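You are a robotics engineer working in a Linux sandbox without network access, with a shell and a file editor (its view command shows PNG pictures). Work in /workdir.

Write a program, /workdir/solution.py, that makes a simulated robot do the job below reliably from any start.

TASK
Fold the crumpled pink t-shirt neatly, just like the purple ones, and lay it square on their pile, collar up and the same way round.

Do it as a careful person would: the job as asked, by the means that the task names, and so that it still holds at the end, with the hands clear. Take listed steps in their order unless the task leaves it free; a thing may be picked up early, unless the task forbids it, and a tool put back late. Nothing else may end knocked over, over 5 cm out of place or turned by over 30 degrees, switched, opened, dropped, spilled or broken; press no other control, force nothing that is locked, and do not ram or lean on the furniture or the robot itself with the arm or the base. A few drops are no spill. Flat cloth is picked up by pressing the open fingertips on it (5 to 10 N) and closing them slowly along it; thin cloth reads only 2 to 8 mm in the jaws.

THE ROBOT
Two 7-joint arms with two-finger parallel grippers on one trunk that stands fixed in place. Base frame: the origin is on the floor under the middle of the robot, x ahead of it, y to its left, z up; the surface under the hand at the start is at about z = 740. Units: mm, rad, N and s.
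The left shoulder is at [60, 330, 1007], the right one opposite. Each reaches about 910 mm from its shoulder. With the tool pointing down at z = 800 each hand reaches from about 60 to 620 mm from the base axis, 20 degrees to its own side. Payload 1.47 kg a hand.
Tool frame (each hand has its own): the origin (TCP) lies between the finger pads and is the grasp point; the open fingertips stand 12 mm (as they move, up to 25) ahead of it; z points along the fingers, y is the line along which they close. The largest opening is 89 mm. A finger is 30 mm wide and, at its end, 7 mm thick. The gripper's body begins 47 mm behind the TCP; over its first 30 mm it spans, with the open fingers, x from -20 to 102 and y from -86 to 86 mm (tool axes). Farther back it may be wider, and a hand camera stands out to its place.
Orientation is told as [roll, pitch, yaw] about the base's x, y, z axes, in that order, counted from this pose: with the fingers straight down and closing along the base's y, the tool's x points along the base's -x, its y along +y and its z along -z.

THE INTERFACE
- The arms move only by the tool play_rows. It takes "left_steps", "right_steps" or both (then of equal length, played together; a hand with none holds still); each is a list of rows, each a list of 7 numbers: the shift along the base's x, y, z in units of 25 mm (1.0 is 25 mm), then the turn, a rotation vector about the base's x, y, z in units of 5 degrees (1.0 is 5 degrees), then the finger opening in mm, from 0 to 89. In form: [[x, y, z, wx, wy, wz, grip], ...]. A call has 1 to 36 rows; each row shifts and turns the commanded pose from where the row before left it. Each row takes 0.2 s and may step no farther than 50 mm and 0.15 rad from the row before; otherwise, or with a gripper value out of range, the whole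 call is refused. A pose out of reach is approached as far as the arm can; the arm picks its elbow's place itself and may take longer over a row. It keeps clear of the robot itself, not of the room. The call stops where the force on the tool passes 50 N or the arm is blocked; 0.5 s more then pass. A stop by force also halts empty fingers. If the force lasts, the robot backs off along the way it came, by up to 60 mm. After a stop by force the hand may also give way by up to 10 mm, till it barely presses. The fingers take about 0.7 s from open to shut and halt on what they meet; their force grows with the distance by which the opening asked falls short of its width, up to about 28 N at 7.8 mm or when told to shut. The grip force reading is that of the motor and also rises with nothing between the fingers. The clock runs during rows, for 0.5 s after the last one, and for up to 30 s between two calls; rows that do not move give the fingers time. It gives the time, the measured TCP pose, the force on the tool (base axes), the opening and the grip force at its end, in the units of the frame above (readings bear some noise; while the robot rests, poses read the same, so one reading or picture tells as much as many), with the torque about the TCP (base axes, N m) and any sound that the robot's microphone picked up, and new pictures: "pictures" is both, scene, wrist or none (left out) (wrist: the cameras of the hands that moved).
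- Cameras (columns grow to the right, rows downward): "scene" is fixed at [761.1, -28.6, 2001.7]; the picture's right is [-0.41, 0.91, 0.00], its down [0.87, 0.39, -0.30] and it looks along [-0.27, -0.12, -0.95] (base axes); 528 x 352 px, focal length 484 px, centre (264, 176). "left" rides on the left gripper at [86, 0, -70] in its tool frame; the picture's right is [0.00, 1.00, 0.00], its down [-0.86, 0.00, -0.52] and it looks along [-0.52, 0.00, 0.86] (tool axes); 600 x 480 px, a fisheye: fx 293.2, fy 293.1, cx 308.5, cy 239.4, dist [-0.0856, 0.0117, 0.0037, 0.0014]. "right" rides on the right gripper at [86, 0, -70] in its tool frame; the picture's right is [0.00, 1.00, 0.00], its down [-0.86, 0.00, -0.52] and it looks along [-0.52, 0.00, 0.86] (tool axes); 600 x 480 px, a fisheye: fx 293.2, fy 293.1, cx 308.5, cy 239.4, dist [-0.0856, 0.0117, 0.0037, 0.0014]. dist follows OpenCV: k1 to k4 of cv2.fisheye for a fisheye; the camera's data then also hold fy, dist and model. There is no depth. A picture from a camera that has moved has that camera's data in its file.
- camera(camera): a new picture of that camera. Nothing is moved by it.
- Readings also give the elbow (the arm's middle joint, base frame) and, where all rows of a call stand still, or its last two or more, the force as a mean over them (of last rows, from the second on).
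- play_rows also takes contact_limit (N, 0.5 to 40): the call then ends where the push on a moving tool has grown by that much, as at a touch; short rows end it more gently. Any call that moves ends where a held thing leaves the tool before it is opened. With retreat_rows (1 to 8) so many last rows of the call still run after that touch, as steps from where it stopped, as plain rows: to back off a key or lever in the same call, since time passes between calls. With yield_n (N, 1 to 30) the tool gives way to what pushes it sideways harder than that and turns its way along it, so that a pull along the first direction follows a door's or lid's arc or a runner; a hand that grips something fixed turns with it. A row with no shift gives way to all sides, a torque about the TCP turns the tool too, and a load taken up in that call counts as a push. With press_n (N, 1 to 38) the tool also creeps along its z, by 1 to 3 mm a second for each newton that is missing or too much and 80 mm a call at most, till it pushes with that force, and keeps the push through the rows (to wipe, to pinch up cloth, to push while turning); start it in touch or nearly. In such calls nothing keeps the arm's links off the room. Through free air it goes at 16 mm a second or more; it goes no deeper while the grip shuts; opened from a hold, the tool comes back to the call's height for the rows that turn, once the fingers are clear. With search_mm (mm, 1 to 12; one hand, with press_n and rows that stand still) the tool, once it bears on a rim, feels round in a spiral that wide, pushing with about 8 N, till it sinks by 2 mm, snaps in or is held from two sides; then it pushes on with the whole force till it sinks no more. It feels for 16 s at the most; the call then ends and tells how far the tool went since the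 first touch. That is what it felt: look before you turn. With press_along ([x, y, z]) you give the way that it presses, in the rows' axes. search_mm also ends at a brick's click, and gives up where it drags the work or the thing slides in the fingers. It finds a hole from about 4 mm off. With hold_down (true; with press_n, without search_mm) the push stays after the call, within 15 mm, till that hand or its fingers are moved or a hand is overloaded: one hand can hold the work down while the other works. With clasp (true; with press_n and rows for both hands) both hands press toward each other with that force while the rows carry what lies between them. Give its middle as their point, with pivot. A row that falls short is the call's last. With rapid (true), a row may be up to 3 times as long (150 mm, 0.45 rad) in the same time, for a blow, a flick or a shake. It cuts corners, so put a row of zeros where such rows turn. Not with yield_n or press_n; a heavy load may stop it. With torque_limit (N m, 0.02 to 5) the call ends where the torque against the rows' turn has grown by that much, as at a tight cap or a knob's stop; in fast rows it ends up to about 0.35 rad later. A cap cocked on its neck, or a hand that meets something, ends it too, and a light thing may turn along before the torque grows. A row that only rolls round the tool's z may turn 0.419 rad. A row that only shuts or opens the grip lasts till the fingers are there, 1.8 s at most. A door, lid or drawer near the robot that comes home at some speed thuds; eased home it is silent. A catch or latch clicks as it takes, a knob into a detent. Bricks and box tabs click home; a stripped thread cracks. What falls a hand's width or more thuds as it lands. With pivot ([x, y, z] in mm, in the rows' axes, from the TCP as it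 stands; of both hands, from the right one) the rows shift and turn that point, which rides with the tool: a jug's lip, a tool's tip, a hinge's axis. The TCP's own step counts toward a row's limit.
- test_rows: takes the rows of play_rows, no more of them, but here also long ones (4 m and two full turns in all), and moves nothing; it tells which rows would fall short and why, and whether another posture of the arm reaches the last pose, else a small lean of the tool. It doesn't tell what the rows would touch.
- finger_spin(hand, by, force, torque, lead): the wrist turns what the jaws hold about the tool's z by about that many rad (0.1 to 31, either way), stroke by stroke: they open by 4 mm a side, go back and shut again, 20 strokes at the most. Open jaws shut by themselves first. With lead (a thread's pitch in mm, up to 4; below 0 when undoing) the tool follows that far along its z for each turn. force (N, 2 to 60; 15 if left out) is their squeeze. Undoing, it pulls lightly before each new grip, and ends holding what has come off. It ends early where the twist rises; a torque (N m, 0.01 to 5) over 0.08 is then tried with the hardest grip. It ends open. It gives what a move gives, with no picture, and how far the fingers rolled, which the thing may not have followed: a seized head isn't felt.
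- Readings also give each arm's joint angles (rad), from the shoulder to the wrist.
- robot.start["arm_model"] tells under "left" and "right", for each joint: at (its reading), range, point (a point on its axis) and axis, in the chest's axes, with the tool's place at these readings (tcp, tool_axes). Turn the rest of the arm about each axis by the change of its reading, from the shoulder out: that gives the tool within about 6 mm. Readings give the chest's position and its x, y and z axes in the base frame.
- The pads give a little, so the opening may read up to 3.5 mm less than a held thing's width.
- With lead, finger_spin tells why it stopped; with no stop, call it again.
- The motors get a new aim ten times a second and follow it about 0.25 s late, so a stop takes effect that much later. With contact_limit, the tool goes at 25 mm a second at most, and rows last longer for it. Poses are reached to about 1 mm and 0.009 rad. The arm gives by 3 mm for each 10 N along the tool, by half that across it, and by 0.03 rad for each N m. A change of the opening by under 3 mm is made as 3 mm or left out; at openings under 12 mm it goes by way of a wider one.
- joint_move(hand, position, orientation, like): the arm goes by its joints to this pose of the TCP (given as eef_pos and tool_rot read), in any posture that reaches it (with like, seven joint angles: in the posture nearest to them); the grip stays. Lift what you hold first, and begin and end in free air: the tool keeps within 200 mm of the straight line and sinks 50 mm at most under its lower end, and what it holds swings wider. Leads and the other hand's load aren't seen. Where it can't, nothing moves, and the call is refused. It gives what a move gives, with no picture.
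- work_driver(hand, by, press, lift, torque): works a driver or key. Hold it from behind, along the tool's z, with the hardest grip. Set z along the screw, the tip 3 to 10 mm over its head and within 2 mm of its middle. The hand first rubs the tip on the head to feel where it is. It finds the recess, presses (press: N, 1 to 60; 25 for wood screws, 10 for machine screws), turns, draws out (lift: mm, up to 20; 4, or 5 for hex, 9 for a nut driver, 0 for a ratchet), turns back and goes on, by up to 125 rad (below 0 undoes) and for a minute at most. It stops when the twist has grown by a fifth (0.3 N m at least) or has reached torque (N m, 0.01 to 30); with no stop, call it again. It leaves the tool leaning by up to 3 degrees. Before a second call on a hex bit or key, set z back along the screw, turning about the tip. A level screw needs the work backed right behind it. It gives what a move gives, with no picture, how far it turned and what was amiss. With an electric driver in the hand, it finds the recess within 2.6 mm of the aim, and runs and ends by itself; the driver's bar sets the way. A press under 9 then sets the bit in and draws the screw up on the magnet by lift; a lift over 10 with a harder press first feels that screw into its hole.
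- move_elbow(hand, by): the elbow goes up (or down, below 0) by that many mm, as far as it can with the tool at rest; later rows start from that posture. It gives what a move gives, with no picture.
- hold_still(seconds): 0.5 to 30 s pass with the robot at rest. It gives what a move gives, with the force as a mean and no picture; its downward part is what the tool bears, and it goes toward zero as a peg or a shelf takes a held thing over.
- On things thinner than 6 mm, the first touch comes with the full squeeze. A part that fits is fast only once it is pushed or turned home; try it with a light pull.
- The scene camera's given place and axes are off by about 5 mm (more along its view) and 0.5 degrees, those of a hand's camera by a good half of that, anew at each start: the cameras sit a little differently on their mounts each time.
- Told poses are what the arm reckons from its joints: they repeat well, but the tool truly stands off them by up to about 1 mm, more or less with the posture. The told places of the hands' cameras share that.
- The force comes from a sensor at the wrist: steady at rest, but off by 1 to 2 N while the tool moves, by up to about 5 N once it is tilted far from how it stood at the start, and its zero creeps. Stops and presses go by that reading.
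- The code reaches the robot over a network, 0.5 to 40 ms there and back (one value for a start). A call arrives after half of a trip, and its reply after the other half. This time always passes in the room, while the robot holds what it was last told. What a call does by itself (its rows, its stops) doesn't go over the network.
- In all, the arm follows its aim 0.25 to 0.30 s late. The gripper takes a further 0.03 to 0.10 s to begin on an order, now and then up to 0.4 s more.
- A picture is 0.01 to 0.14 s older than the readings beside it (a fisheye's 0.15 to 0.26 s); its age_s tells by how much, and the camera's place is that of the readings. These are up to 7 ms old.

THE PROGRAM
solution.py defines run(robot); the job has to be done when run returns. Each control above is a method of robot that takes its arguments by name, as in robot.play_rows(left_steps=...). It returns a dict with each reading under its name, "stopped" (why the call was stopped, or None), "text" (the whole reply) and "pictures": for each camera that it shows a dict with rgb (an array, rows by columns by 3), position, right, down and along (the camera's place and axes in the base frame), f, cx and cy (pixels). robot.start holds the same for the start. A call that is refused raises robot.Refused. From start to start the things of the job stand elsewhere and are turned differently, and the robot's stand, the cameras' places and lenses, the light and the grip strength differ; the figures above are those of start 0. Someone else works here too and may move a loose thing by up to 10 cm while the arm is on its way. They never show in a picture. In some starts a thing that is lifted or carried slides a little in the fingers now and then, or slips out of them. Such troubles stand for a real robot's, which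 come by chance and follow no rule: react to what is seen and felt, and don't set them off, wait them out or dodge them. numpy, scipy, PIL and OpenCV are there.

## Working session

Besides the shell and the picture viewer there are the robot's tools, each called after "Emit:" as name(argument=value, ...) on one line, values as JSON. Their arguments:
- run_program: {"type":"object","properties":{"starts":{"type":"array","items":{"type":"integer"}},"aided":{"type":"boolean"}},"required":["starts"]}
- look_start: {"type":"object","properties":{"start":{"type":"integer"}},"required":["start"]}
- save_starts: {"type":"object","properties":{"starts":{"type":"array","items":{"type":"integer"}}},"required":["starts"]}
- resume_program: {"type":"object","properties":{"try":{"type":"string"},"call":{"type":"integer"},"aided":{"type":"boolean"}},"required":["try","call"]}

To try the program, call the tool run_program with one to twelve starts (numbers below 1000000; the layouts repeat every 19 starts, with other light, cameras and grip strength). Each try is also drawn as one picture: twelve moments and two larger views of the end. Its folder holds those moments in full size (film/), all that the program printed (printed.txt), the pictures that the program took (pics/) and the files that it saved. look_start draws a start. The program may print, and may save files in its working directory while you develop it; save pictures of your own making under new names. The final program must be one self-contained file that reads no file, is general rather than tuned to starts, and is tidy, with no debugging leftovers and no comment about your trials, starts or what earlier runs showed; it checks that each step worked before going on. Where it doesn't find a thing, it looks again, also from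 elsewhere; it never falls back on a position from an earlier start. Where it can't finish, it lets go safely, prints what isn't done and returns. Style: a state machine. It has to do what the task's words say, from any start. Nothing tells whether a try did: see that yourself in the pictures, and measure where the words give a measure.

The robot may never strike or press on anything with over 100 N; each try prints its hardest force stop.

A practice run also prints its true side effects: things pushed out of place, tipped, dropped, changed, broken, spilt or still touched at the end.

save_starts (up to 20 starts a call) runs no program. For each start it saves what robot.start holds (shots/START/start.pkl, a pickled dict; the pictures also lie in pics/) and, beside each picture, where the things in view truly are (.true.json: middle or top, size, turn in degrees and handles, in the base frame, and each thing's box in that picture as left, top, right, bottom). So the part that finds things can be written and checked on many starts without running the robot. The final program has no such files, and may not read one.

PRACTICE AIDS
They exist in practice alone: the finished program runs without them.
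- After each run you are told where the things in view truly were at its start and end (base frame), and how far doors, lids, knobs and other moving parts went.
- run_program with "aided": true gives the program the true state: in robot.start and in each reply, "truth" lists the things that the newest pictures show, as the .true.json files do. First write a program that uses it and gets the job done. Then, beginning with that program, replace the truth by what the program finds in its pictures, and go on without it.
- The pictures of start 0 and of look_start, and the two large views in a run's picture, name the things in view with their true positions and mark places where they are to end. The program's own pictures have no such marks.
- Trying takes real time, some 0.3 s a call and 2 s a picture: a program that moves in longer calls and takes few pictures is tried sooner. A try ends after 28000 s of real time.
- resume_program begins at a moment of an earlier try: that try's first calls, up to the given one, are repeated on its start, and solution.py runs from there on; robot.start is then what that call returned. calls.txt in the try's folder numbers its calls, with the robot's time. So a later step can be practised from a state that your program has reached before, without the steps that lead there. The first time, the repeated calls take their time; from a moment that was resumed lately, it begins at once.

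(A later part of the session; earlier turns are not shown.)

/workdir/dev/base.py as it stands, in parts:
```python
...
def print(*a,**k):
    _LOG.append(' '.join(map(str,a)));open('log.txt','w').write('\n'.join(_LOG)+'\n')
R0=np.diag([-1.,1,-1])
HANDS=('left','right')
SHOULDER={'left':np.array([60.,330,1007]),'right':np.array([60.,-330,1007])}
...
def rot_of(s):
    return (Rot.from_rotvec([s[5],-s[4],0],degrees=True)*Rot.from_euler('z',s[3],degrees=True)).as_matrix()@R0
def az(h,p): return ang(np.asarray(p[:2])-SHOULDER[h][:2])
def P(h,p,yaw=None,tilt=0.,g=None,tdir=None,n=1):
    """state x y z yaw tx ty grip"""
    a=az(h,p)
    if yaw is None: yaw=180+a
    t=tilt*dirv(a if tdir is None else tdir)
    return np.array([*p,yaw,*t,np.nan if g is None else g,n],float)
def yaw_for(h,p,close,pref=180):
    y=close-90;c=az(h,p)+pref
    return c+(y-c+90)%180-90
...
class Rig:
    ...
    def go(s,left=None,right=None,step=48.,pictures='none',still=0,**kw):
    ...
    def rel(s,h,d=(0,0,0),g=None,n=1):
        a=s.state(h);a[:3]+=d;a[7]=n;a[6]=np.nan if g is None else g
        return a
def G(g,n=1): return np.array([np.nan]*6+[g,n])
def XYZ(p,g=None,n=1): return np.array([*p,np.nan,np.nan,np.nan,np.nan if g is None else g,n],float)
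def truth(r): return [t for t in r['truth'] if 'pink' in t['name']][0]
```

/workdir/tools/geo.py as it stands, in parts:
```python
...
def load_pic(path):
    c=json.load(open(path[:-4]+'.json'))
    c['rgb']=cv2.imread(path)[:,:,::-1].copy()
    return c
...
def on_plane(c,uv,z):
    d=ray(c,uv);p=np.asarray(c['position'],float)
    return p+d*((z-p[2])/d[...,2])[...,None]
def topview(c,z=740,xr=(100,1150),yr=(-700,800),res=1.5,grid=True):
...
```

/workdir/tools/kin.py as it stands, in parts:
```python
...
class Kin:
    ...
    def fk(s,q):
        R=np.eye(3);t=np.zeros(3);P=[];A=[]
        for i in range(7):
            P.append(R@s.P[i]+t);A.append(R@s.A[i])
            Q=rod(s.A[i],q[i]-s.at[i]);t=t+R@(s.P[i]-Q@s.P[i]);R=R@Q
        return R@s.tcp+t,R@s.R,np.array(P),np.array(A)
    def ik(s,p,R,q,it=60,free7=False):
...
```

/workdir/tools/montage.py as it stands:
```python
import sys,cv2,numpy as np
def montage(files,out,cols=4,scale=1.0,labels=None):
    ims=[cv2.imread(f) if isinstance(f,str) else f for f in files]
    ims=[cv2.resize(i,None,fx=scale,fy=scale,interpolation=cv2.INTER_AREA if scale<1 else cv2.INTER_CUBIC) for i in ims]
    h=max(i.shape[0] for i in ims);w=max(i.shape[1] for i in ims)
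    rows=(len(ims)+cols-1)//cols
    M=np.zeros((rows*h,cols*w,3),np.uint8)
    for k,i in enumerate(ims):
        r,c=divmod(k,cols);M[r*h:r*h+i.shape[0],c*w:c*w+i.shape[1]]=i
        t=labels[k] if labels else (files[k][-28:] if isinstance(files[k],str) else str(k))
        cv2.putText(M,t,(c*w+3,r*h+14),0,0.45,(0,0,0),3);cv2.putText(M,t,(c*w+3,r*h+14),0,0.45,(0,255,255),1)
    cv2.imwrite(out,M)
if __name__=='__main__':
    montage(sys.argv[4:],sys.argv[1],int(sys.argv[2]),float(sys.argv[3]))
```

View /workdir/view/m.png

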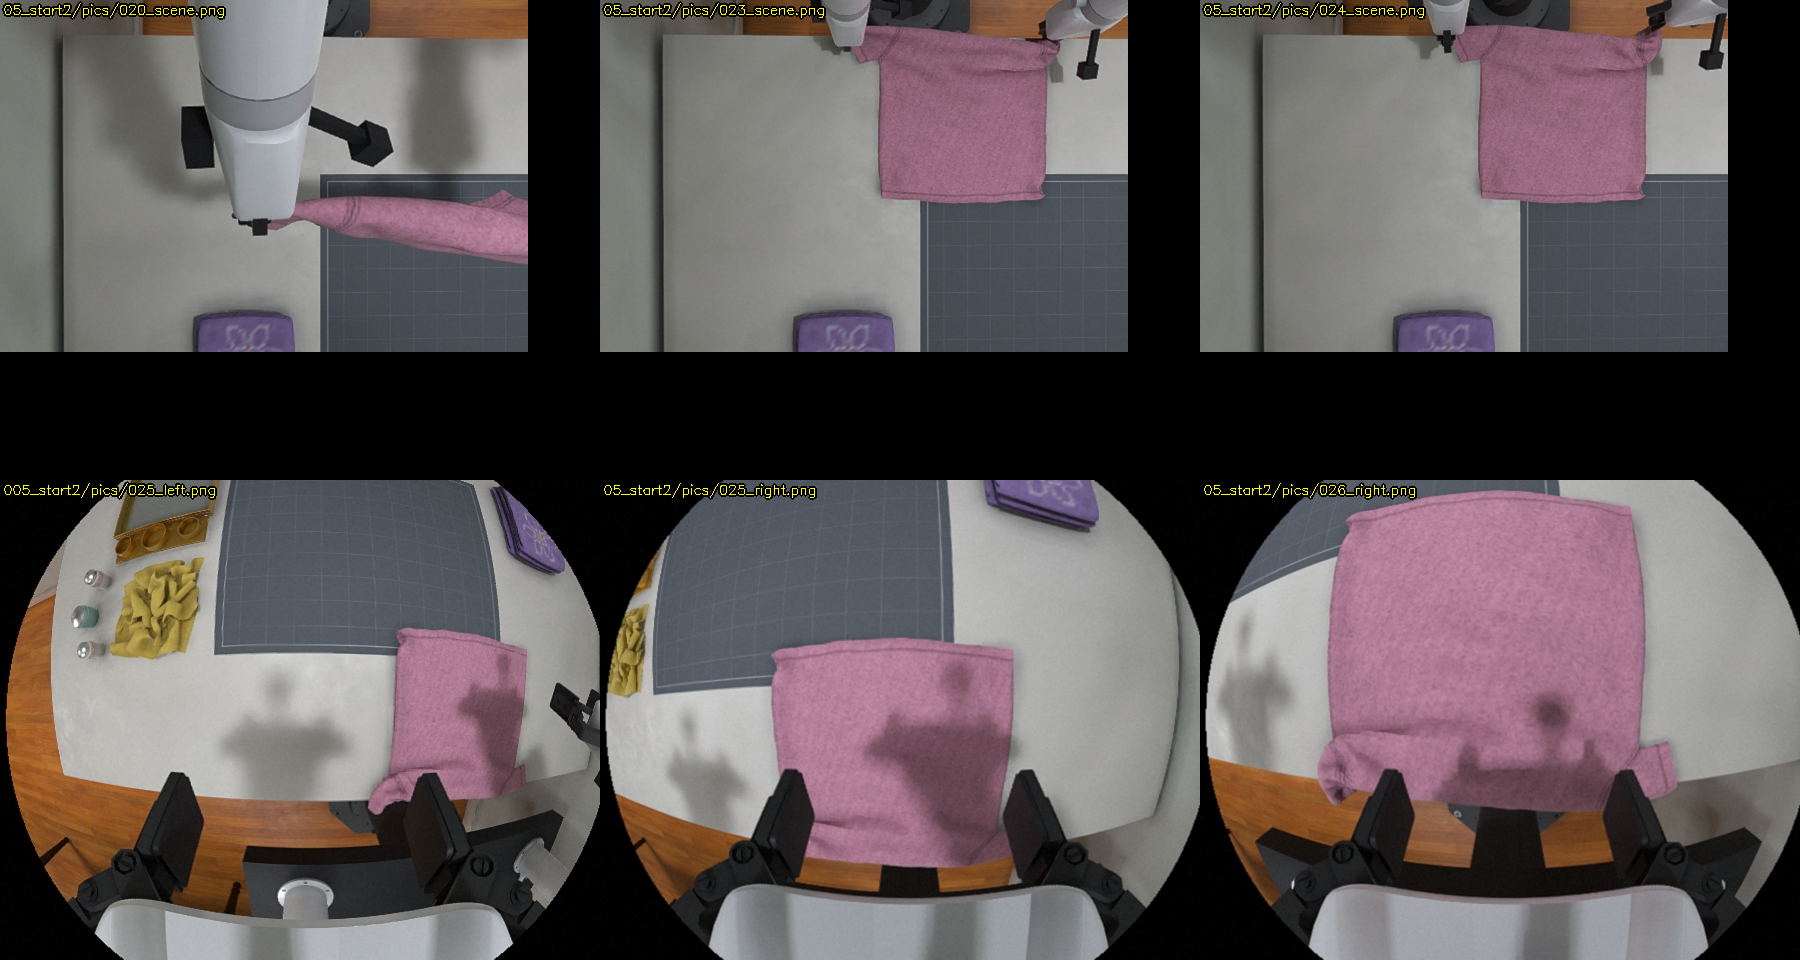

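```bash
cd /workdir; python3 - <<'E'
import sys; sys.path.insert(0,'/workdir/tools')
from geo import *; from montage import montage
ims=[];lab=[]
for s in range(19):
    ims.append(topview(load_pic(f'/workdir/shots/{s}/pics/000_right.png'),z=740,xr=(150,1150),yr=(-700,200),res=2.5));lab.append(f'{s}')
    c=load_pic(f'/workdir/shots/{s}/pics/000_right.png')
    im=cv2.GaussianBlur(c['rgb'].astype(np.float32),(0,0),0.8)+2
    a=np.log(im[...,0]/im[...,1]);b=np.log(im[...,2]/im[...,1]);v=im.mean(2)
    ok=(v>np.percentile(v,55))&(im.max(2)<250)&(abs(a)<0.2)&(b>-0.3)&(b<0.1)
    a-=np.median(a[ok]);b-=np.median(b[ok])
    m=(b>0.35)&(a<b*0.7)&(v>40)
    m=cv2.morphologyEx(m.astype(np.uint8),cv2.MORPH_OPEN,np.ones((3,3)))>0
    yy,xx=np.nonzero(m);p=on_plane(c,np.c_[xx,yy],800)
    print(s,np.median(a[m]).round(2),np.median(b[m]).round(2),np.percentile(p[:,0],[1,99.5]).round(),np.percentile(p[:,1],[1,99]).round())
montage(ims,'/workdir/view/m.png',5,1,lab)
E
```

```text
0 0.15 0.38 [737. 953.] [-235.  -66.]
1 0.15 0.38 [749. 953.] [-241. -123.]
2 0.15 0.39 [ 788. 1012.] [-285. -119.]
3 0.14 0.38 [676. 849.] [-301. -204.]
4 0.18 0.39 [720. 882.] [-286. -133.]
5 0.16 0.38 [687. 897.] [-284. -118.]
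6 0.15 0.39 [741. 960.] [-244. -120.]
7 0.16 0.39 [725. 944.] [-232.  -66.]
8 0.15 0.39 [725. 951.] [-231.  -64.]
9 0.16 0.39 [735. 963.] [-294. -169.]
10 0.15 0.39 [775. 997.] [-286. -122.]
11 0.16 0.4 [782. 969.] [-230.  -66.]
12 0.15 0.38 [ 783. 1004.] [-282. -112.]
13 0.16 0.39 [688. 903.] [-286. -121.]
14 0.16 0.38 [ 786. 1006.] [-344. -205.]
15 0.16 0.39 [682. 900.] [-338. -177.]
16 0.15 0.38 [682. 903.] [-380. -213.]
17 0.16 0.39 [773. 987.] [-242.  -75.]
18 0.18 0.39 [730. 892.] [-347. -284.]
```

View /workdir/view/m.png

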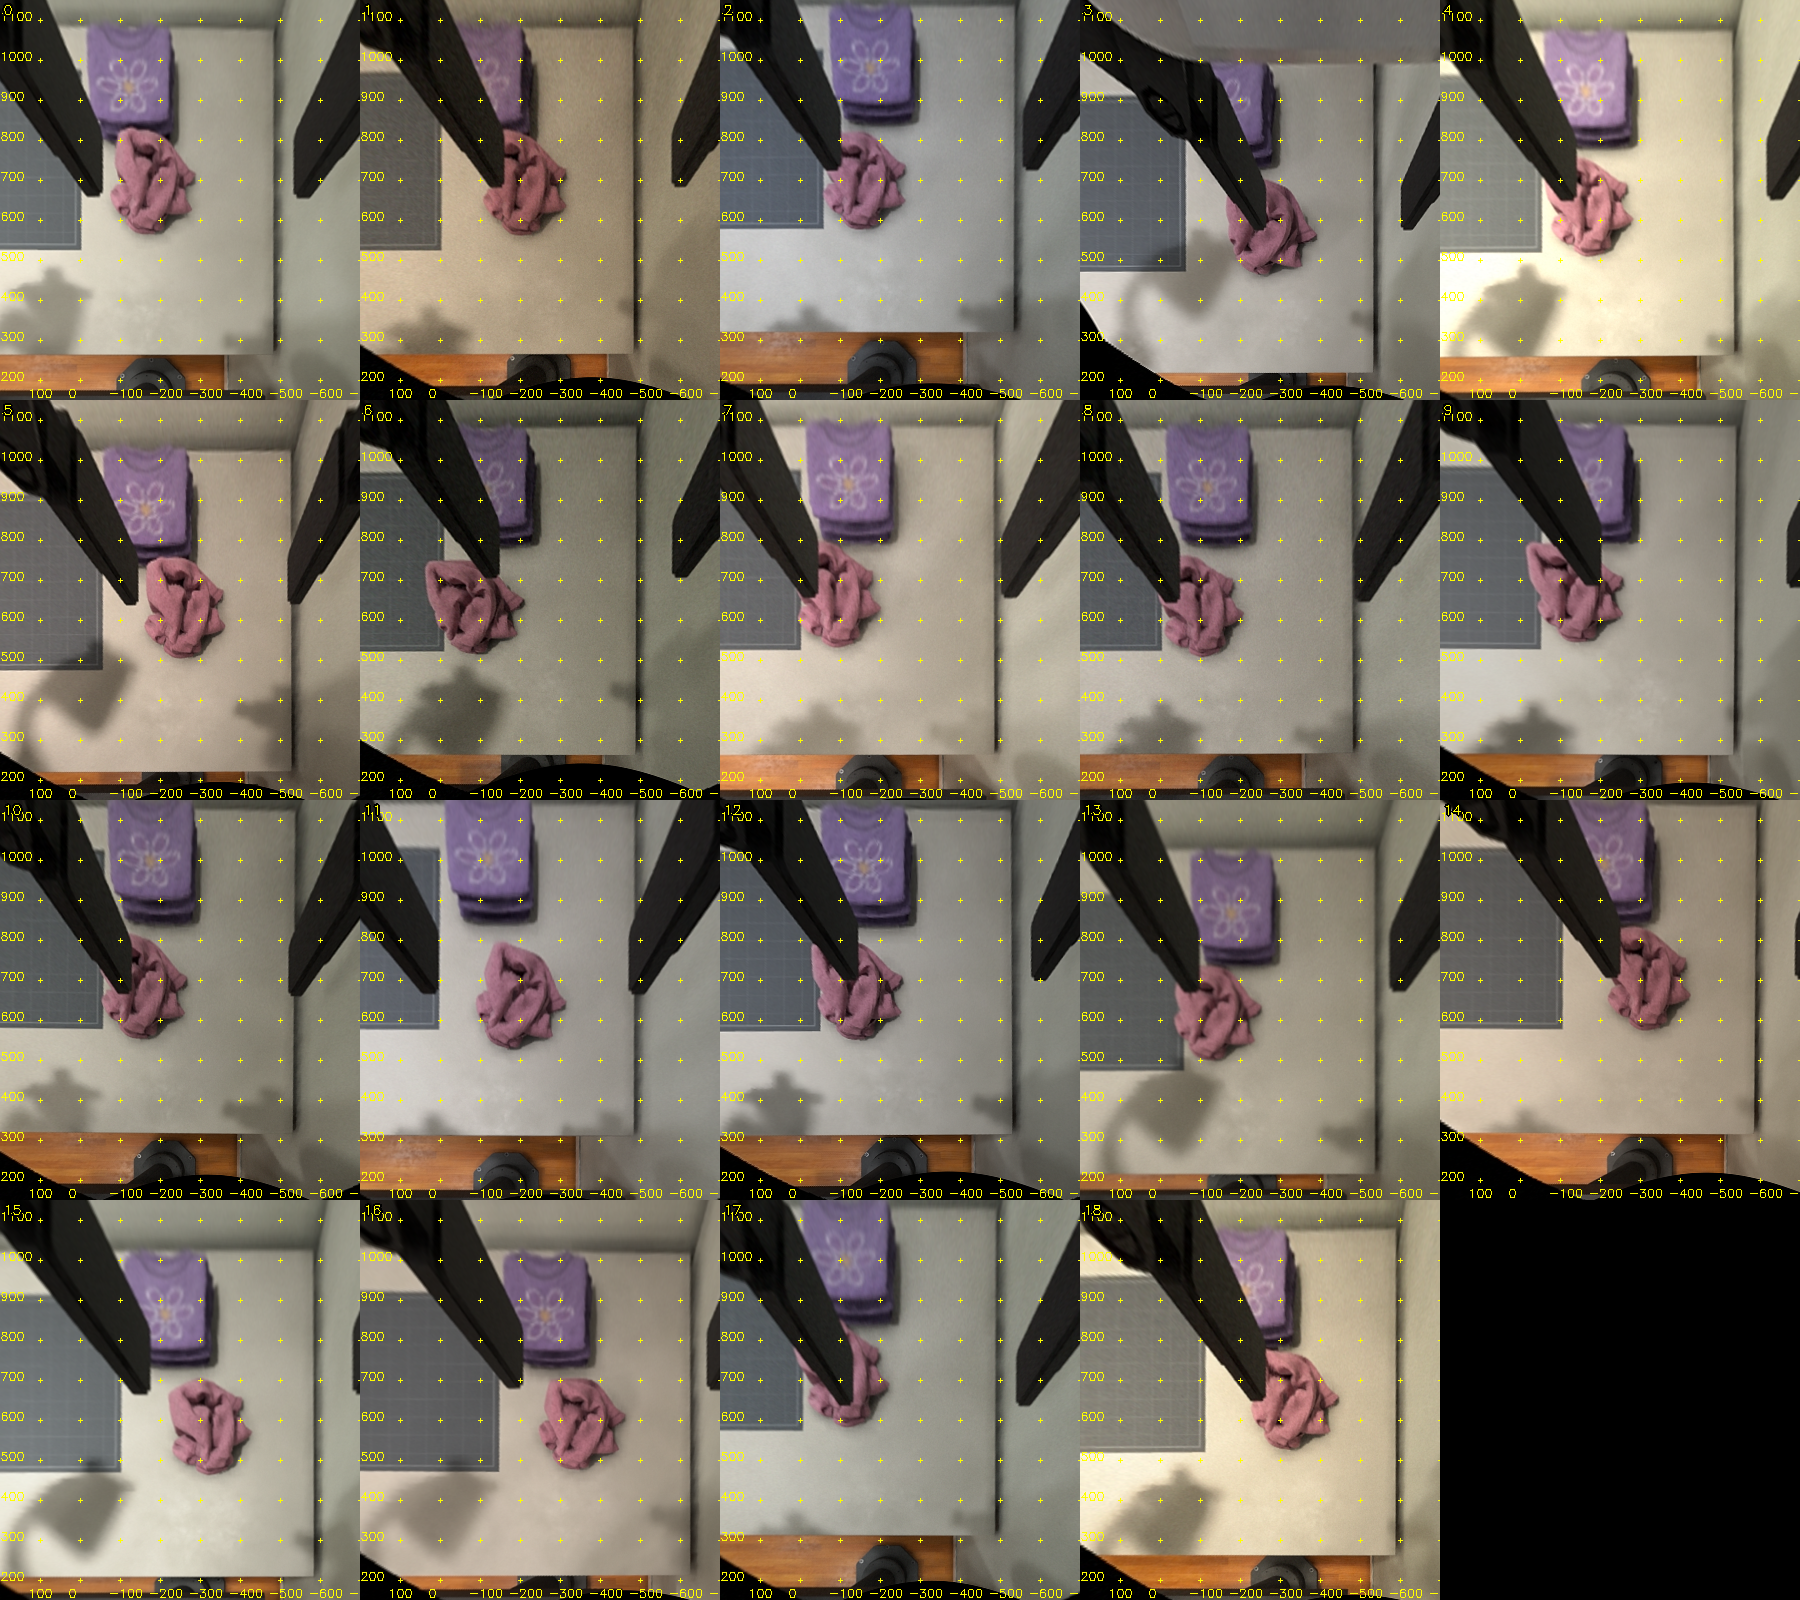

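```bash
cd /workdir; cat > dev/e4.py <<'E'
def run(robot):
    g=Rig(robot);rec=[]
    orig=robot.play_rows
    class W:
        def play_rows(s,**k):
            q0={h:g.r[h+'_joint angles'] for h in HANDS};p0={h:(g.r[h+'_eef_pos'],g.r[h+'_tool_rot']) for h in HANDS}
            r=orig(**k);rec.append((k,q0,p0,{h:r[h+'_joint angles'] for h in HANDS},r['stopped'],r['text']));pickle.dump(rec,open('rec.pkl','wb'));return r
    g.robot=W()
    rng=np.random.default_rng(0)
    g.go(left=[XYZ((500,200,1050))],right=[XYZ((520,-200,1050))])
    for y in (30,60,90,120,150,180): g.go(left=[P('left',(500,200,1050),y)],right=[P('right',(520,-200,1050),y)])
    for i in range(3): g.go(left=[G(89,5)],right=[G(89,5)])
    for i in range(14):
        w={}
        for h,sg in (('left',1),('right',-1)):
            p=(rng.uniform(400,680),sg*rng.uniform(140,240),rng.uniform(930,1100))
            w[h]=[P(h,p,az(h,p)+rng.uniform(110,250),rng.uniform(0,25))]
        g.go(**w)
    for like in ([-0.9,-0.6,1.2,1.6,0.6,1.3,0],[1.2,0.5,-0.9,1.6,0.4,1.2,0]):
        t=g.r['t']
        try:
            g.r=robot.joint_move(hand='right',position=[520,-200,1000],orientation=[0,0,3.14],like=like);g.yaw['right']=180
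            print('JM',g.r['t']-t,g.r['text'])
        except robot.Refused as e: print('refused',e)
        for p in ((520,-200,930),(520,-200,1100),(380,-200,950),(650,-100,950),(450,-130,950),(520,-200,1000)):
            g.go(right=[XYZ(p)])
        for y in (120,240,180): g.go(right=[P('right',(520,-200,1000),y)])
    t=g.r['t'];g.r=robot.move_elbow(hand='right',by=-40);print('ME',g.r['t']-t,g.r['text'])
    print(robot.test_rows(right_steps=[[10,0,0,0,0,0,89],[10,0,0,0,0,0,89]]))
    print(robot.test_rows(right_steps=[[0,15,0,0,0,0,89]]))
    g.go(left=[XYZ((500,200,1000))],right=[XYZ((500,-200,1000))])
    g.go(left=[g.rel('left',(140,0,0))],right=[g.rel('right',(140,0,0))],rapid=True,step=140)
    g.go(left=[P('left',(450,200,1100),90)],right=[P('right',(450,-200,1100),120)],rapid=True,step=100)
    g.go(left=[G(0)]);g.go(left=[G(40)]);g.go(left=[g.rel('left',(0,0,1),0,1)]);g.go(left=[g.rel('left',(0,0,5),40,3)]);g.go(left=[g.rel('left',(0,0,5),0,3)])
E
cat dev/base.py dev/e4.py > solution.py; python3 -c "import solution"
```

```text
(no output)
```

Emit:
run_program(starts=[16])

```text
start 16: the program ran to its end; ended at 111 s after 55 calls; force stops 0; side effects: none; picture: runs/006_start16/film.png
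truly, at the start (base frame, mm): pink t-shirt middle [574.0, -363.0, 772.0], its own corners (two of the hem, then the upper outer ends) [[552.0, -407.0, 741.0], [563.0, -343.0, 741.0], [568.0, -276.0, 741.0], [604.0, -432.0, 741.0]], the middle of its top edge [577.0, -319.0, 779.0], 19% lying open
truly, at the end (base frame, mm): pink t-shirt middle [574.0, -363.0, 772.0], its own corners (two of the hem, then the upper outer ends) [[552.0, -407.0, 741.0], [563.0, -343.0, 741.0], [568.0, -276.0, 741.0], [604.0, -432.0, 741.0]], the middle of its top edge [577.0, -319.0, 779.0], 19% lying open
```

```bash
cd /workdir; d=$(ls -d runs/* | tail -1); echo $d; grep -v '^left_\|^chest\|_force\|_torque' $d/log.txt | sed -e 's/ z[0-9.]* F\[[^]]*\]//g' | cut -c1-330
```

```text
runs/006_start16
#1 t=1.8 rows=6 dt=1.8 real=1  L [500, 199, 1050, 0, 0, 0] w88.8 e[90, 319, 1303] R [521, -200, 1050, 0, 0, 0] w88.8 e[102, -150, 1241]
#2 t=3.2 rows=4 dt=1.4 real=1  L [500, 201, 1050, 30, 0, 0] w88.8 e[90, 319, 1303] R [520, -200, 1050, 30, 0, 0] w88.8 e[95, -176, 1259]
#3 t=4.6 rows=4 dt=1.4 real=1  L [500, 200, 1050, 60, 0, 0] w88.8 e[90, 319, 1303] R [519, -199, 1050, 60, 0, 0] w88.8 e[93, -207, 1276]
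#4 t=6.0 rows=4 dt=1.4 real=1  L [500, 200, 1050, 90, 0, 0] w88.8 e[89, 319, 1303] R [520, -201, 1049, 90, 0, 0] w88.8 e[95, -240, 1288]
#5 t=7.4 rows=4 dt=1.4 real=1  L [500, 200, 1050, 120, 0, 0] w88.8 e[90, 318, 1303] R [520, -200, 1051, 120, 0, 0] w88.8 e[99, -276, 1297]
#6 t=8.9 rows=4 dt=1.5 real=1  L [500, 200, 1050, 150, 0, 0] w88.8 e[90, 318, 1303] R [520, -200, 1050, 150, 0, 0] w88.8 e[104, -301, 1300]
#7 t=10.3 rows=4 dt=1.4 real=1  L [500, 200, 1050, 180, 0, 0] w88.8 e[89, 318, 1303] R [520, -200, 1050, 180, 0, 0] w88.8 e[107, -310, 1300]
#8 t=11.8 rows=5 dt=1.5 real=1  L [500, 200, 1049, 180, 0, 0] w88.8 e[89, 318, 1303] R [520, -200, 1050, 180, 0, 0] w88.8 e[107, -310, 1300]
#9 t=13.4 rows=5 dt=1.6 real=1  L [500, 200, 1049, 180, 0, 0] w88.8 e[89, 318, 1303] R [520, -200, 1050, 180, 0, 0] w88.8 e[107, -310, 1300]
#10 t=15.0 rows=5 dt=1.6 real=1  L [500, 200, 1049, 180, 0, 0] w88.8 e[89, 318, 1303] R [520, -200, 1050, 180, 0, 0] w88.8 e[107, -310, 1300]
#11 t=17.7 rows=11 dt=2.7 real=2  L [578, 168, 937, 95, 20, -6] w88.8 e[127, 312, 1296] R [655, -200, 1054, 198, 23, 5] w88.8 e[172, -380, 1278]
#12 t=19.7 rows=5 dt=2.0 real=2  L [628, 140, 1077, 96, 17, -6] w88.8 e[156, 305, 1288] R [450, -226, 1022, 167, 11, 3] w88.8 e[-19, -193, 1259]
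#13 t=22.4 rows=10 dt=2.7 real=2  L [408, 153, 1043, 173, 14, -7] w88.8 e[-48, 331, 1285] R [508, -240, 1096, 217, 16, 3] w88.8 e[18, -244, 1289]
#14 t=24.9 rows=6 dt=2.5 real=2  L [593, 178, 954, 195, 13, -4] w88.8 e[151, 315, 1290] R [486, -189, 1082, 259, 8, 3] w88.8 e[30, -270, 1297]
#15 t=29.5 rows=16 dt=4.6 real=3  L [560, 172, 1030, 140, 9, -3] w88.8 e[117, 314, 1299] R [650, -162, 1035, 138, 20, 6] w88.8 e[180, -352, 1278]
#16 t=31.8 rows=5 dt=2.3 real=1  L [620, 164, 1080, 102, 8, -2] w88.8 e[185, 313, 1277] R [442, -185, 1066, 163, 2, 0] w88.8 e[14, -252, 1291]
#17 t=35.0 rows=9 dt=3.2 real=2  L [514, 158, 944, 170, 7, -3] w88.8 e[103, 312, 1301] R [588, -160, 1090, 179, 2, 1] w88.8 e[198, -346, 1270]
#18 t=37.7 rows=10 dt=2.7 real=2  L [576, 233, 1006, 233, 12, -2] w88.8 e[114, 320, 1300] R [519, -203, 1099, 259, 11, 3] w88.8 e[49, -263, 1297]
#19 t=41.5 rows=16 dt=3.8 real=3  L [612, 190, 1020, 206, 10, -3] w88.8 e[161, 317, 1287] R [606, -209, 1089, 138, 17, 4] w88.8 e[109, -250, 1290]
#20 t=44.8 rows=14 dt=3.3 real=2  L [659, 237, 934, 222, 24, -4] w88.8 e[179, 325, 1280] R [668, -155, 1095, 251, 19, 6] w88.8 e[169, -234, 1267]
#21 t=48.4 rows=15 dt=3.6 real=3  L [534, 164, 1066, 220, 6, -2] w88.8 e[104, 313, 1301] R [551, -184, 1087, 132, 18, 5] w88.8 e[94, -387, 1297]
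#22 t=52.4 rows=17 dt=4.0 real=2  L [572, 144, 1052, 92, 18, -7] w88.8 e[100, 313, 1301] R [545, -234, 941, 239, 2, 0] w88.8 e[165, -421, 1270]
#23 t=55.5 rows=13 dt=3.1 real=2  L [496, 182, 1094, 170, 6, -2] w88.8 e[63, 315, 1304] R [467, -230, 968, 141, 7, 2] w88.8 e[64, -424, 1289]
#24 t=59.1 rows=15 dt=3.6 real=2  L [564, 196, 1068, 173, 7, -2] w88.8 e[124, 316, 1297] R [515, -222, 1036, 258, 9, 2] w88.8 e[125, -472, 1260]
JM 1.6999999999999957 t: 60.8
right_eef_pos: [520.2, -200.1, 1000.5]
right_tool_rot: [0.002, 0.004, 3.135]
right_grip_width: 88.8
right_joint angles: [-1.379, -0.227, 1.553, 1.932, 0.239, 1.22, 0.098]
right_elbow: [99.0, -255.9, 1293.1]
#25 t=62.0 rows=2 dt=1.2 real=1  R [519, -200, 929, 180, 0, 0] w88.8 e[111, -236, 1285]
#26 t=63.3 rows=4 dt=1.3 real=1  R [521, -199, 1100, 180, 0, 0] w88.8 e[102, -271, 1296]
#27 t=64.9 rows=5 dt=1.6 real=1  R [380, -201, 950, 180, 0, 0] w88.8 e[-43, -188, 1247]
#28 t=66.8 rows=7 dt=1.9 real=2  R [650, -100, 951, 180, 0, 0] w88.8 e[228, -161, 1186]
#29 t=68.6 rows=5 dt=1.8 real=1  R [450, -129, 949, 180, 0, 0] w88.8 e[45, -226, 1285]
#30 t=69.7 rows=3 dt=1.1 real=1  R [520, -200, 1002, 180, 0, 0] w88.8 e[103, -276, 1297]
#31 t=71.9 rows=8 dt=2.2 real=1  R [520, -202, 1000, 120, 0, 0] w88.8 e[94, -204, 1275]
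#32 t=75.5 rows=15 dt=3.6 real=3  R [520, -199, 999, 240, 0, 0] w88.8 e[109, -303, 1299]
#33 t=77.6 rows=8 dt=2.1 real=1  R [520, -200, 1000, 180, 0, 0] w88.8 e[105, -283, 1298]
JM 3.200000000000003 t: 80.8
right_eef_pos: [520.0, -199.8, 1000.2]
right_tool_rot: [0.002, 0.0, -3.142]
right_grip_width: 88.8
right_joint angles: [0.115, 0.009, 0.162, 1.934, -0.003, 1.199, 0.279]
right_elbow: [112.9, -314.9, 1300.0]
#34 t=81.8 rows=2 dt=1.0 real=1  R [520, -200, 931, 180, 0, 0] w88.8 e[130, -313, 1296]
#35 t=83.3 rows=4 dt=1.5 real=1  R [519, -200, 1099, 180, 0, 0] w88.8 e[111, -316, 1300]
#36 t=84.9 rows=5 dt=1.6 real=1  R [380, -200, 951, 180, 0, 0] w88.8 e[-12, -332, 1296]
#37 t=86.8 rows=7 dt=1.9 real=1  R [651, -100, 950, 180, 0, 0] w88.8 e[261, -272, 1219]
#38 t=88.5 rows=5 dt=1.7 real=1  R [449, -130, 950, 180, 0, 0] w88.8 e[81, -312, 1303]
#39 t=89.7 rows=3 dt=1.2 real=1  R [519, -200, 1000, 180, 0, 0] w88.8 e[112, -316, 1300]
#40 t=91.9 rows=8 dt=2.2 real=1  R [520, -200, 1000, 120, 0, 0] w88.8 e[113, -315, 1300]
#41 t=95.4 rows=15 dt=3.5 real=2  R [520, -200, 1000, 240, 0, 0] w88.8 e[113, -315, 1300]
#42 t=97.6 rows=8 dt=2.2 real=2  R [520, -200, 1000, 180, 0, 0] w88.8 e[113, -315, 1300]
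ME 2.3000000000000114 t: 99.9
right_eef_pos: [519.3, -198.8, 1000.4]
right_tool_rot: [0.002, 0.002, 3.142]
right_grip_width: 88.8
right_joint angles: [-1.134, 0.56, 1.688, 1.904, -0.572, 1.351, 0.714]
right_elbow: [171.1, -443.8, 1258.9]
{'stopped': None, 'text': 'right hand would fall short: row 1, 2 (row 1: the arm is stretched; short by 45.0 mm and 0.0 rad; no clear posture reaches the last pose from here)', 'right hand would fall short': 'row 1, 2 (row 1: the arm is stretched; short by 45.0 mm and 0.0 rad; no clear posture reaches the last pose from here)', 
{'stopped': None, 'text': 'right hand would fall short: row 1 (row 1: the arm would meet the other arm; short by 64.0 mm and 0.0 rad; no clear posture reaches the last pose from here; it does with the tool turned by [0.192, -0.192, 0.0] rad about the base axes)', 'right hand would fall short': 'row 1 (row 1: the arm would meet t
#43 t=100.9 rows=2 dt=1.0 real=1  L [500, 200, 1000, 173, 7, -2] w88.8 e[65, 316, 1304] R [501, -201, 1000, 180, 0, 0] w88.8 e[156, -452, 1261]
#44 t=102.0 rows=2 dt=1.1 real=1  L [640, 200, 999, 173, 6, -2] w88.8 e[201, 316, 1269] R [640, -201, 999, 180, 0, 0] w88.8 e[268, -402, 1208]
#45 t=104.2 rows=4 dt=2.2 real=1  L [451, 201, 1100, 90, 0, 0] w88.8 e[43, 313, 1304] R [451, -200, 1100, 120, 0, 0] w88.8 e[97, -430, 1285]
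#46 t=106.3 rows=1 dt=2.1 real=1  L [450, 200, 1101, 90, 0, 0] w0.0 e[42, 313, 1304]
#47 t=107.5 rows=1 dt=1.2 real=1  L [450, 200, 1101, 90, 0, 0] w39.9 e[42, 313, 1304]
#48 t=108.7 rows=1 dt=1.2 real=1  L [450, 200, 1102, 90, 0, 0] w0.0 e[42, 313, 1304]
#49 t=109.8 rows=3 dt=1.1 real=1  L [450, 200, 1107, 90, 0, 0] w39.9 e[43, 313, 1304]
#50 t=111.0 rows=3 dt=1.2 real=1  L [450, 201, 1112, 90, 0, 0] w0.0 e[43, 314, 1304]
```

```bash
cd /workdir; cat > tools/fitik.py <<'E'
import sys; sys.path.insert(0,'/workdir/tools')
from kin import *
np.set_printoptions(precision=2,suppress=True,linewidth=200)
st=pickle.load(open('/workdir/shots/16/start.pkl','rb'))
rec=pickle.load(open('/workdir/runs/006_start16/rec.pkl','rb'))
for h in ('right',):
    k=Kin(st,h);print(k.at)
    for i,(kw,q0,p0,q1,stp,txt) in enumerate(rec[:45]):
        if h+'_steps' not in kw: continue
        q=np.array(q0[h]);p,R,_,_=k.fk(q)
        for r in kw[h+'_steps']:
            for j in range(2):
                p=p+np.array(r[:3])*12.5;R=Rot.from_rotvec(np.array(r[3:6])*2.5,degrees=True).as_matrix()@R
                q,e,a=k.ik(p,R,q)
        print(i+1,len(kw[h+'_steps']),np.array(q1[h]),'minnorm diff',np.array(q1[h])-q)
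print(np.array([r[3]['left'] for r in rec[9:24]]))
E
python3 tools/fitik.py
```

```text
[-1.3  -0.52  0.7   2.02  0.33  1.54  2.46]
1 6 [-1.52 -0.69  1.36  1.76  0.67  1.56  2.91] minnorm diff [-0.08 -0.2  -0.06 -0.03  0.18  0.11 -0.13]
2 4 [-1.46 -0.56  1.39  1.78  0.56  1.49  2.46] minnorm diff [ 0.  0. -0.  0.  0. -0. -0.]
3 4 [-1.41 -0.43  1.43  1.79  0.44  1.43  2.03] minnorm diff [ 0.  0. -0.  0.  0.  0. -0.]
4 4 [-1.37 -0.3   1.48  1.8   0.3   1.38  1.61] minnorm diff [-0.  0.  0.  0.  0. -0.  0.]
5 4 [-1.3  -0.16  1.49  1.81  0.16  1.35  1.2 ] minnorm diff [ 0.01 -0.   -0.01  0.   -0.   -0.   -0.  ]
6 4 [-1.18 -0.06  1.42  1.81  0.06  1.34  0.76] minnorm diff [ 0.03 -0.01 -0.04  0.    0.01  0.   -0.01]
7 4 [-1.09 -0.02  1.36  1.81  0.03  1.34  0.25] minnorm diff [ 0.04 -0.   -0.04  0.    0.   -0.   -0.01]
8 5 [-1.1  -0.02  1.36  1.81  0.03  1.34  0.25] minnorm diff [-0.  0.  0.  0.  0.  0.  0.]
9 5 [-1.1  -0.02  1.36  1.81  0.03  1.34  0.25] minnorm diff [0. 0. 0. 0. 0. 0. 0.]
10 5 [-1.1  -0.02  1.36  1.81  0.03  1.34  0.25] minnorm diff [0. 0. 0. 0. 0. 0. 0.]
11 11 [-0.83  0.33  1.19  1.75 -0.43  0.89  0.17] minnorm diff [ 0.03 -0.01 -0.03 -0.    0.02  0.   -0.01]
12 5 [-0.8  -0.66  0.84  2.3   0.58  1.18  0.02] minnorm diff [ 0.01  0.01 -0.01  0.01 -0.   -0.01  0.01]
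13 10 [-0.73 -0.43  0.75  2.05  0.37  1.16 -0.74] minnorm diff [-0.02 -0.    0.01 -0.    0.    0.   -0.01]
14 6 [-0.55 -0.33  0.73  1.99  0.25  1.25 -1.26] minnorm diff [ 0.03  0.01 -0.03  0.   -0.01 -0.    0.01]
15 16 [-0.53  0.29  0.91  1.73 -0.32  0.89  1.22] minnorm diff [-0.01  0.01  0.01 -0.   -0.01  0.    0.01]
16 5 [-0.6  -0.41  0.8   2.03  0.29  1.39  0.4 ] minnorm diff [ 0.01 -0.   -0.    0.   -0.   -0.    0.  ]
17 9 [-0.43  0.36  0.95  1.39 -0.29  1.49  0.52] minnorm diff [ 0.02 -0.01 -0.03  0.    0.02 -0.01 -0.01]
18 10 [-0.77 -0.3   0.89  1.9   0.27  1.24 -1.31] minnorm diff [-0.04 -0.02  0.02  0.01  0.02 -0.   -0.02]
19 16 [-1.53 -0.26  1.6   1.75  0.34  1.09  0.72] minnorm diff [-0.02 -0.02  0.01 -0.01  0.02  0.02 -0.01]
20 14 [-2.13 -0.39  2.21  1.46  0.39  1.11 -1.18] minnorm diff [ 0.01 -0.01 -0.02 -0.01  0.03  0.01 -0.02]
21 15 [-1.75  0.27  2.16  1.94 -0.3   1.04  1.34] minnorm diff [-0.01 -0.01  0.   -0.    0.01 -0.   -0.  ]
22 17 [-1.1   0.43  1.44  2.   -0.49  1.1  -0.48] minnorm diff [ 0.02 -0.04 -0.03 -0.    0.04 -0.02 -0.03]
23 13 [-1.96  0.41  2.29  2.33 -0.39  0.99  1.22] minnorm diff [-0.01  0.01  0.01  0.01 -0.01 -0.    0.  ]
24 15 [-1.46  0.6   1.97  2.03 -0.64  1.26 -0.64] minnorm diff [-0.01 -0.    0.    0.01 -0.   -0.   -0.  ]
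25 2 [-1.57 -0.29  1.76  2.07  0.33  1.04  0.03] minnorm diff [-0.   -0.   -0.   -0.    0.    0.   -0.01]
26 4 [-1.39 -0.18  1.54  1.65  0.17  1.49  0.14] minnorm diff [ 0.    0.   -0.    0.   -0.   -0.01  0.  ]
27 5 [-0.7  -0.72  0.93  2.45  0.59  1.24 -0.13] minnorm diff [-0.03 -0.02  0.02 -0.01  0.02  0.02 -0.02]
28 7 [-2.17 -0.82  2.13  1.23  0.68  1.43  0.04] minnorm diff [ 0.01 -0.02 -0.03 -0.01  0.03  0.01 -0.01]
29 5 [-0.93 -0.37  1.29  2.18  0.4   1.1   0.15] minnorm diff [ 0.01 -0.   -0.01  0.01  0.01 -0.01 -0.01]
30 3 [-1.38 -0.15  1.59  1.93  0.16  1.22  0.15] minnorm diff [-0.02 -0.    0.02 -0.01  0.    0.01  0.  ]
31 8 [-1.42 -0.43  1.49  1.92  0.45  1.28  0.98] minnorm diff [ 0.    0.   -0.    0.   -0.   -0.01  0.01]
32 15 [-1.47 -0.04  1.73  1.94  0.04  1.19 -0.81] minnorm diff [-0.   -0.01 -0.   -0.    0.01 -0.   -0.01]
33 8 [-1.39 -0.12  1.61  1.93  0.13  1.21  0.18] minnorm diff [-0.01  0.08  0.05  0.   -0.08 -0.01  0.07]
34 2 [ 0.12  0.07  0.16  2.07 -0.01  1.    0.29] minnorm diff [ 0. -0. -0. -0.  0. -0. -0.]
35 4 [0.12 0.   0.16 1.66 0.   1.48 0.28] minnorm diff [ 0.   -0.   -0.    0.01  0.   -0.   -0.  ]
36 5 [ 0.17 -0.42  0.2   2.49  0.09  1.06  0.31] minnorm diff [ 0. -0. -0.  0. -0.  0.  0.]
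37 7 [ 0.23  0.61  0.21  1.26 -0.13  1.29  0.44] minnorm diff [ 0.01  0.01 -0.01 -0.01  0.    0.01 -0.  ]
38 5 [ 0.2  -0.09  0.27  2.19  0.03  1.03  0.46] minnorm diff [ 0.   -0.01 -0.01  0.01  0.   -0.01  0.  ]
39 3 [0.11 0.01 0.16 1.94 0.   1.2  0.27] minnorm diff [-0. -0. -0.  0.  0.  0. -0.]
40 8 [ 0.12  0.01  0.16  1.94 -0.    1.2   1.33] minnorm diff [ 0.    0.   -0.    0.    0.   -0.    0.01]
41 15 [ 0.11  0.01  0.17  1.94  0.    1.19 -0.78] minnorm diff [ 0.   -0.   -0.    0.    0.   -0.   -0.01]
42 8 [ 0.12  0.01  0.16  1.94 -0.    1.2   0.28] minnorm diff [ 0.  0. -0. -0. -0.  0.  0.]
43 2 [-1.24  0.56  1.79  1.97 -0.57  1.34  0.73] minnorm diff [-0.   -0.   -0.   -0.    0.   -0.   -0.01]
44 2 [-0.56  0.76  1.24  1.35 -0.71  1.51  0.61] minnorm diff [-0.01  0.03  0.04 -0.   -0.03  0.02  0.01]
45 4 [-1.62  0.44  2.2   1.88 -0.36  1.54  1.69] minnorm diff [ 0.03  0.01 -0.02 -0.   -0.02  0.01  0.02]
[[ 0.11 -0.07  0.17  1.88  0.02  1.33  0.27]
 [ 0.14  0.06  0.16  2.19 -0.02  0.53 -1.17]
 [ 0.17  0.16  0.17  1.63 -0.04  1.03 -1.11]
 [ 0.14 -0.54  0.27  2.38  0.18  1.01  0.2 ]
 [ 0.    0.14  0.29  1.99 -0.06  0.79  0.58]
 [-0.02  0.02  0.34  1.88 -0.01  1.07 -0.38]
 [-0.02  0.27  0.37  1.44 -0.11  1.31 -1.02]
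 [ 0.03 -0.02  0.33  2.17  0.01  0.86  0.18]
 [-0.06  0.01  0.25  1.98  0.    0.94  1.11]
 [-0.02  0.18  0.29  1.73 -0.06  1.06  0.74]
 [-0.05  0.24  0.21  2.01 -0.1   0.46  0.96]
 [ 0.04 -0.02  0.29  1.81  0.01  1.24  1.03]
 [ 0.08 -0.03  0.27  1.94  0.01  0.9  -1.2 ]
 [ 0.01 -0.16  0.29  1.87  0.05  1.31  0.12]
 [-0.01  0.04  0.27  1.73 -0.01  1.25  0.15]]
```

```bash
cd /workdir; cat >> dev/base.py <<'E'
def upright(g,h,p,yaw=180):
    s=1 if h=='left' else -1
    R=Rot.from_matrix(rot_of(P(h,p,yaw))@R0).as_euler('xyz')
    g.r=g.robot.joint_move(hand=h,position=[float(v) for v in p],orientation=[float(v) for v in R],like=[0.1,0.0,0.15,1.9,0,1.2,float(s*np.radians(yaw-180-az(h,p)))]);g.yaw[h]=yaw
    print('JM',h,g.r[h+'_joint angles'])
def need_tilt(h,p):
    r=np.linalg.norm(np.asarray(p[:2])-SHOULDER[h][:2])
    return float(np.interp(r,[690,750,805,840,860],[0,15,30,45,60]))
def PT(h,p,yaw,g=None,n=1): return P(h,p,yaw,need_tilt(h,p),g,n=n)
def pinch2(g,spec,op=36,F=6,z=772,pictures='none'):
    g.go(**{h:[PT(h,(*xy,840),yaw,op),PT(h,(*xy,z),yaw)] for h,(xy,yaw) in spec.items()})
    g.go(**{h:[G(op,2),g.rel(h,(0.2,0,0),0,3),g.rel(h,(0.3,0,0),0,1)] for h in spec},press_n=F,pictures=pictures)
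def look(g,x=620,z=1100):
    g.go(left=[P('left',(x,150,z),180,20,89,tdir=0)],right=[P('right',(x,-150,z),180,20,89,tdir=0)],pictures='both',still=2)
    return g.r
def release(g,hands=HANDS,op=30,d=(0,0,0)):
    g.go(**{h:[g.rel(h,(0,0,1),op,2),g.rel(h,(0,0,2),op,1),g.rel(h,np.array(d)+(0,0,110),op,3)] for h in hands})
E
cat > dev/e5.py <<'E'
def run(robot):
    g=Rig(robot)
    upright(g,'right',(520,-150,1000))
    oc=np.array(truth(look(g))['own_corners'],float)
    a=oc[0,:2]+(-6,-25);b=oc[1,:2]+(-6,25)
    pinch2(g,{'left':(a,yaw_for('left',a,0,240)),'right':(b,yaw_for('right',b,0,120))},pictures='wrist')
    yl,yr=g.yaw['left'],g.yaw['right']
    g.go(left=[PT('left',(a[0]+20,a[1],800),yl),PT('left',(770,a[1],790),yl),PT('left',(780,a[1],770),yl)],right=[PT('right',(b[0]+20,b[1],800),yr),PT('right',(770,b[1],790),yr),PT('right',(780,b[1],770),yr)],step=30)
    release(g)
    look(g,680)
    g.go(left=[P('left',(500,330,1120),180,20,tdir=0)],right=[P('right',(560,20,980),180,20,tdir=0)],pictures='both',still=2)
    g.go(right=[P('right',(450,20,880),180,20,tdir=0)],pictures='wrist',still=2)
E
cat dev/base.py dev/e5.py > solution.py; python3 -c "import solution"; tail -3 runs/005_start2/calls.txt
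```

```text
17 59.8 s play_rows
18 63.2 s play_rows
19 65.0 s play_rows
```

Emit:
resume_program(try="runs/005_start2", call=19, aided=true)

```text
start 2: the program ran to its end; ended at 96 s after 9 calls; force stops 0; side effects: none; picture: runs/007_start2/film.png
truly, at the start (base frame, mm): pink t-shirt middle [669.0, -165.0, 773.0], its own corners (two of the hem, then the upper outer ends) [[655.0, -212.0, 741.0], [655.0, -147.0, 741.0], [647.0, -80.0, 741.0], [711.0, -227.0, 741.0]], the middle of its top edge [664.0, -121.0, 779.0], 19% lying open
truly, at the end (base frame, mm): pink t-shirt middle [588.0, 31.0, 747.0], its own corners (two of the hem, then the upper outer ends) [[803.0, 184.0, 747.0], [798.0, -125.0, 744.0], [455.0, -197.0, 749.0], [485.0, 212.0, 747.0]], the middle of its top edge [474.0, 29.0, 742.0], 81% lying open
```

```bash
cd /workdir; d=$(ls -d runs/* | tail -1); echo $d; ls $d/pics | grep -v json | tr '\n' ' '; cat $d/log.txt
```

```text
runs/007_start2
031_right.png 034_left.png 034_right.png 034_scene.png 036_left.png 036_right.png 041_left.png 041_right.png 041_scene.png 042_left.png 042_right.png 042_scene.png 043_right.png JM right [0.077, 0.066, 0.307, 1.871, -0.024, 1.208, 0.393]
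#1 t=70.3 rows=7 dt=1.9 real=4  L [620, 150, 1100, 180, 20, 0] z1099.9 F[0.1, 0.0, 0.2] w88.8 e[143, 308, 1292] R [620, -150, 1099, 180, 20, 0] z1099.0 F[0.1, 0.2, -0.7] w88.8 e[143, -308, 1292]
    T [[616, 182, 752], [620, -125, 742], [307, -198, 711], [304, 197, 741]] neck [371.0, 29.0, 741.0] open 0.71 top 779.0
#2 t=74.5 rows=14 dt=4.2 real=6  L [610, 157, 772, 270, 0, 0] z771.5 F[0.1, 0.3, -0.1] w35.7 e[265, 278, 1217] R [615, -100, 773, 90, 0, 0] z772.6 F[0.3, -0.1, -0.2] w35.7 e[269, -247, 1203]
#3 t=82.0 rows=6 dt=7.5 real=42  L [612, 157, 766, 270, 0, 0] z766.4 F[-1.1, 0.3, 5.3] w3.9 e[268, 276, 1213] R [616, -99, 768, 90, 0, 0] z768.0 F[-0.7, 0.4, 6.0] w3.3 e[270, -247, 1201]
    T [[614, 177, 751], [628, -122, 743], [301, -201, 723], [308, 201, 744]] neck [374.0, 29.0, 742.0] open 0.71 top 779.0
#4 t=84.2 rows=8 dt=2.2 real=13  L [779, 158, 768, 270, 12, -3] z767.8 F[0.1, 0.2, 1.3] w3.6 e[333, 270, 1108] R [780, -100, 770, 90, 16, 5] z769.8 F[-0.9, 0.2, 3.8] w2.7 e[329, -244, 1101]
#5 t=88.1 rows=6 dt=3.9 real=12  L [778, 158, 874, 270, 12, -3] z874.5 F[0.4, 0.0, -0.1] w30.3 e[316, 272, 1147] R [778, -101, 873, 90, 15, 5] z873.4 F[0.0, 0.3, -0.2] w30.0 e[312, -248, 1143]
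#6 t=92.2 rows=14 dt=4.1 real=5  L [680, 150, 1102, 180, 20, 0] z1102.4 F[0.3, 0.1, 0.1] w88.8 e[203, 301, 1267] R [679, -150, 1102, 180, 20, 0] z1102.2 F[0.1, 0.1, -0.5] w88.8 e[201, -297, 1267]
    T [[803, 184, 747], [798, -125, 744], [455, -197, 749], [485, 212, 747]] neck [474.0, 29.0, 742.0] open 0.81 top 777.0
#7 t=94.3 rows=8 dt=2.1 real=3  L [500, 329, 1120, 180, 20, 0] z1119.7 F[0.4, 0.3, 0.1] w88.5 e[-6, 320, 1297] R [560, 20, 980, 180, 20, 0] z979.6 F[0.1, 0.1, -0.5] w88.8 e[173, -263, 1274]
    T [[803, 184, 747], [798, -125, 744], [455, -197, 749], [485, 212, 747]] neck [474.0, 29.0, 742.0] open 0.81 top 777.0
#8 t=96.1 rows=6 dt=1.8 real=2  R [451, 19, 880, 180, 20, 0] z880.3 F[0.0, 0.0, -0.5] w88.8 e[137, -270, 1288]
    T [[803, 184, 747], [798, -125, 744], [455, -197, 749], [485, 212, 747]] neck [474.0, 29.0, 742.0] open 0.81 top 777.0
```

```bash
cd /workdir; P=runs/007_start2/pics; python3 tools/montage.py view/m.png 3 1.0 $P/036_left.png $P/036_right.png $P/041_scene.png $P/041_left.png $P/042_right.png $P/043_right.png
```

```text
(no output)
```

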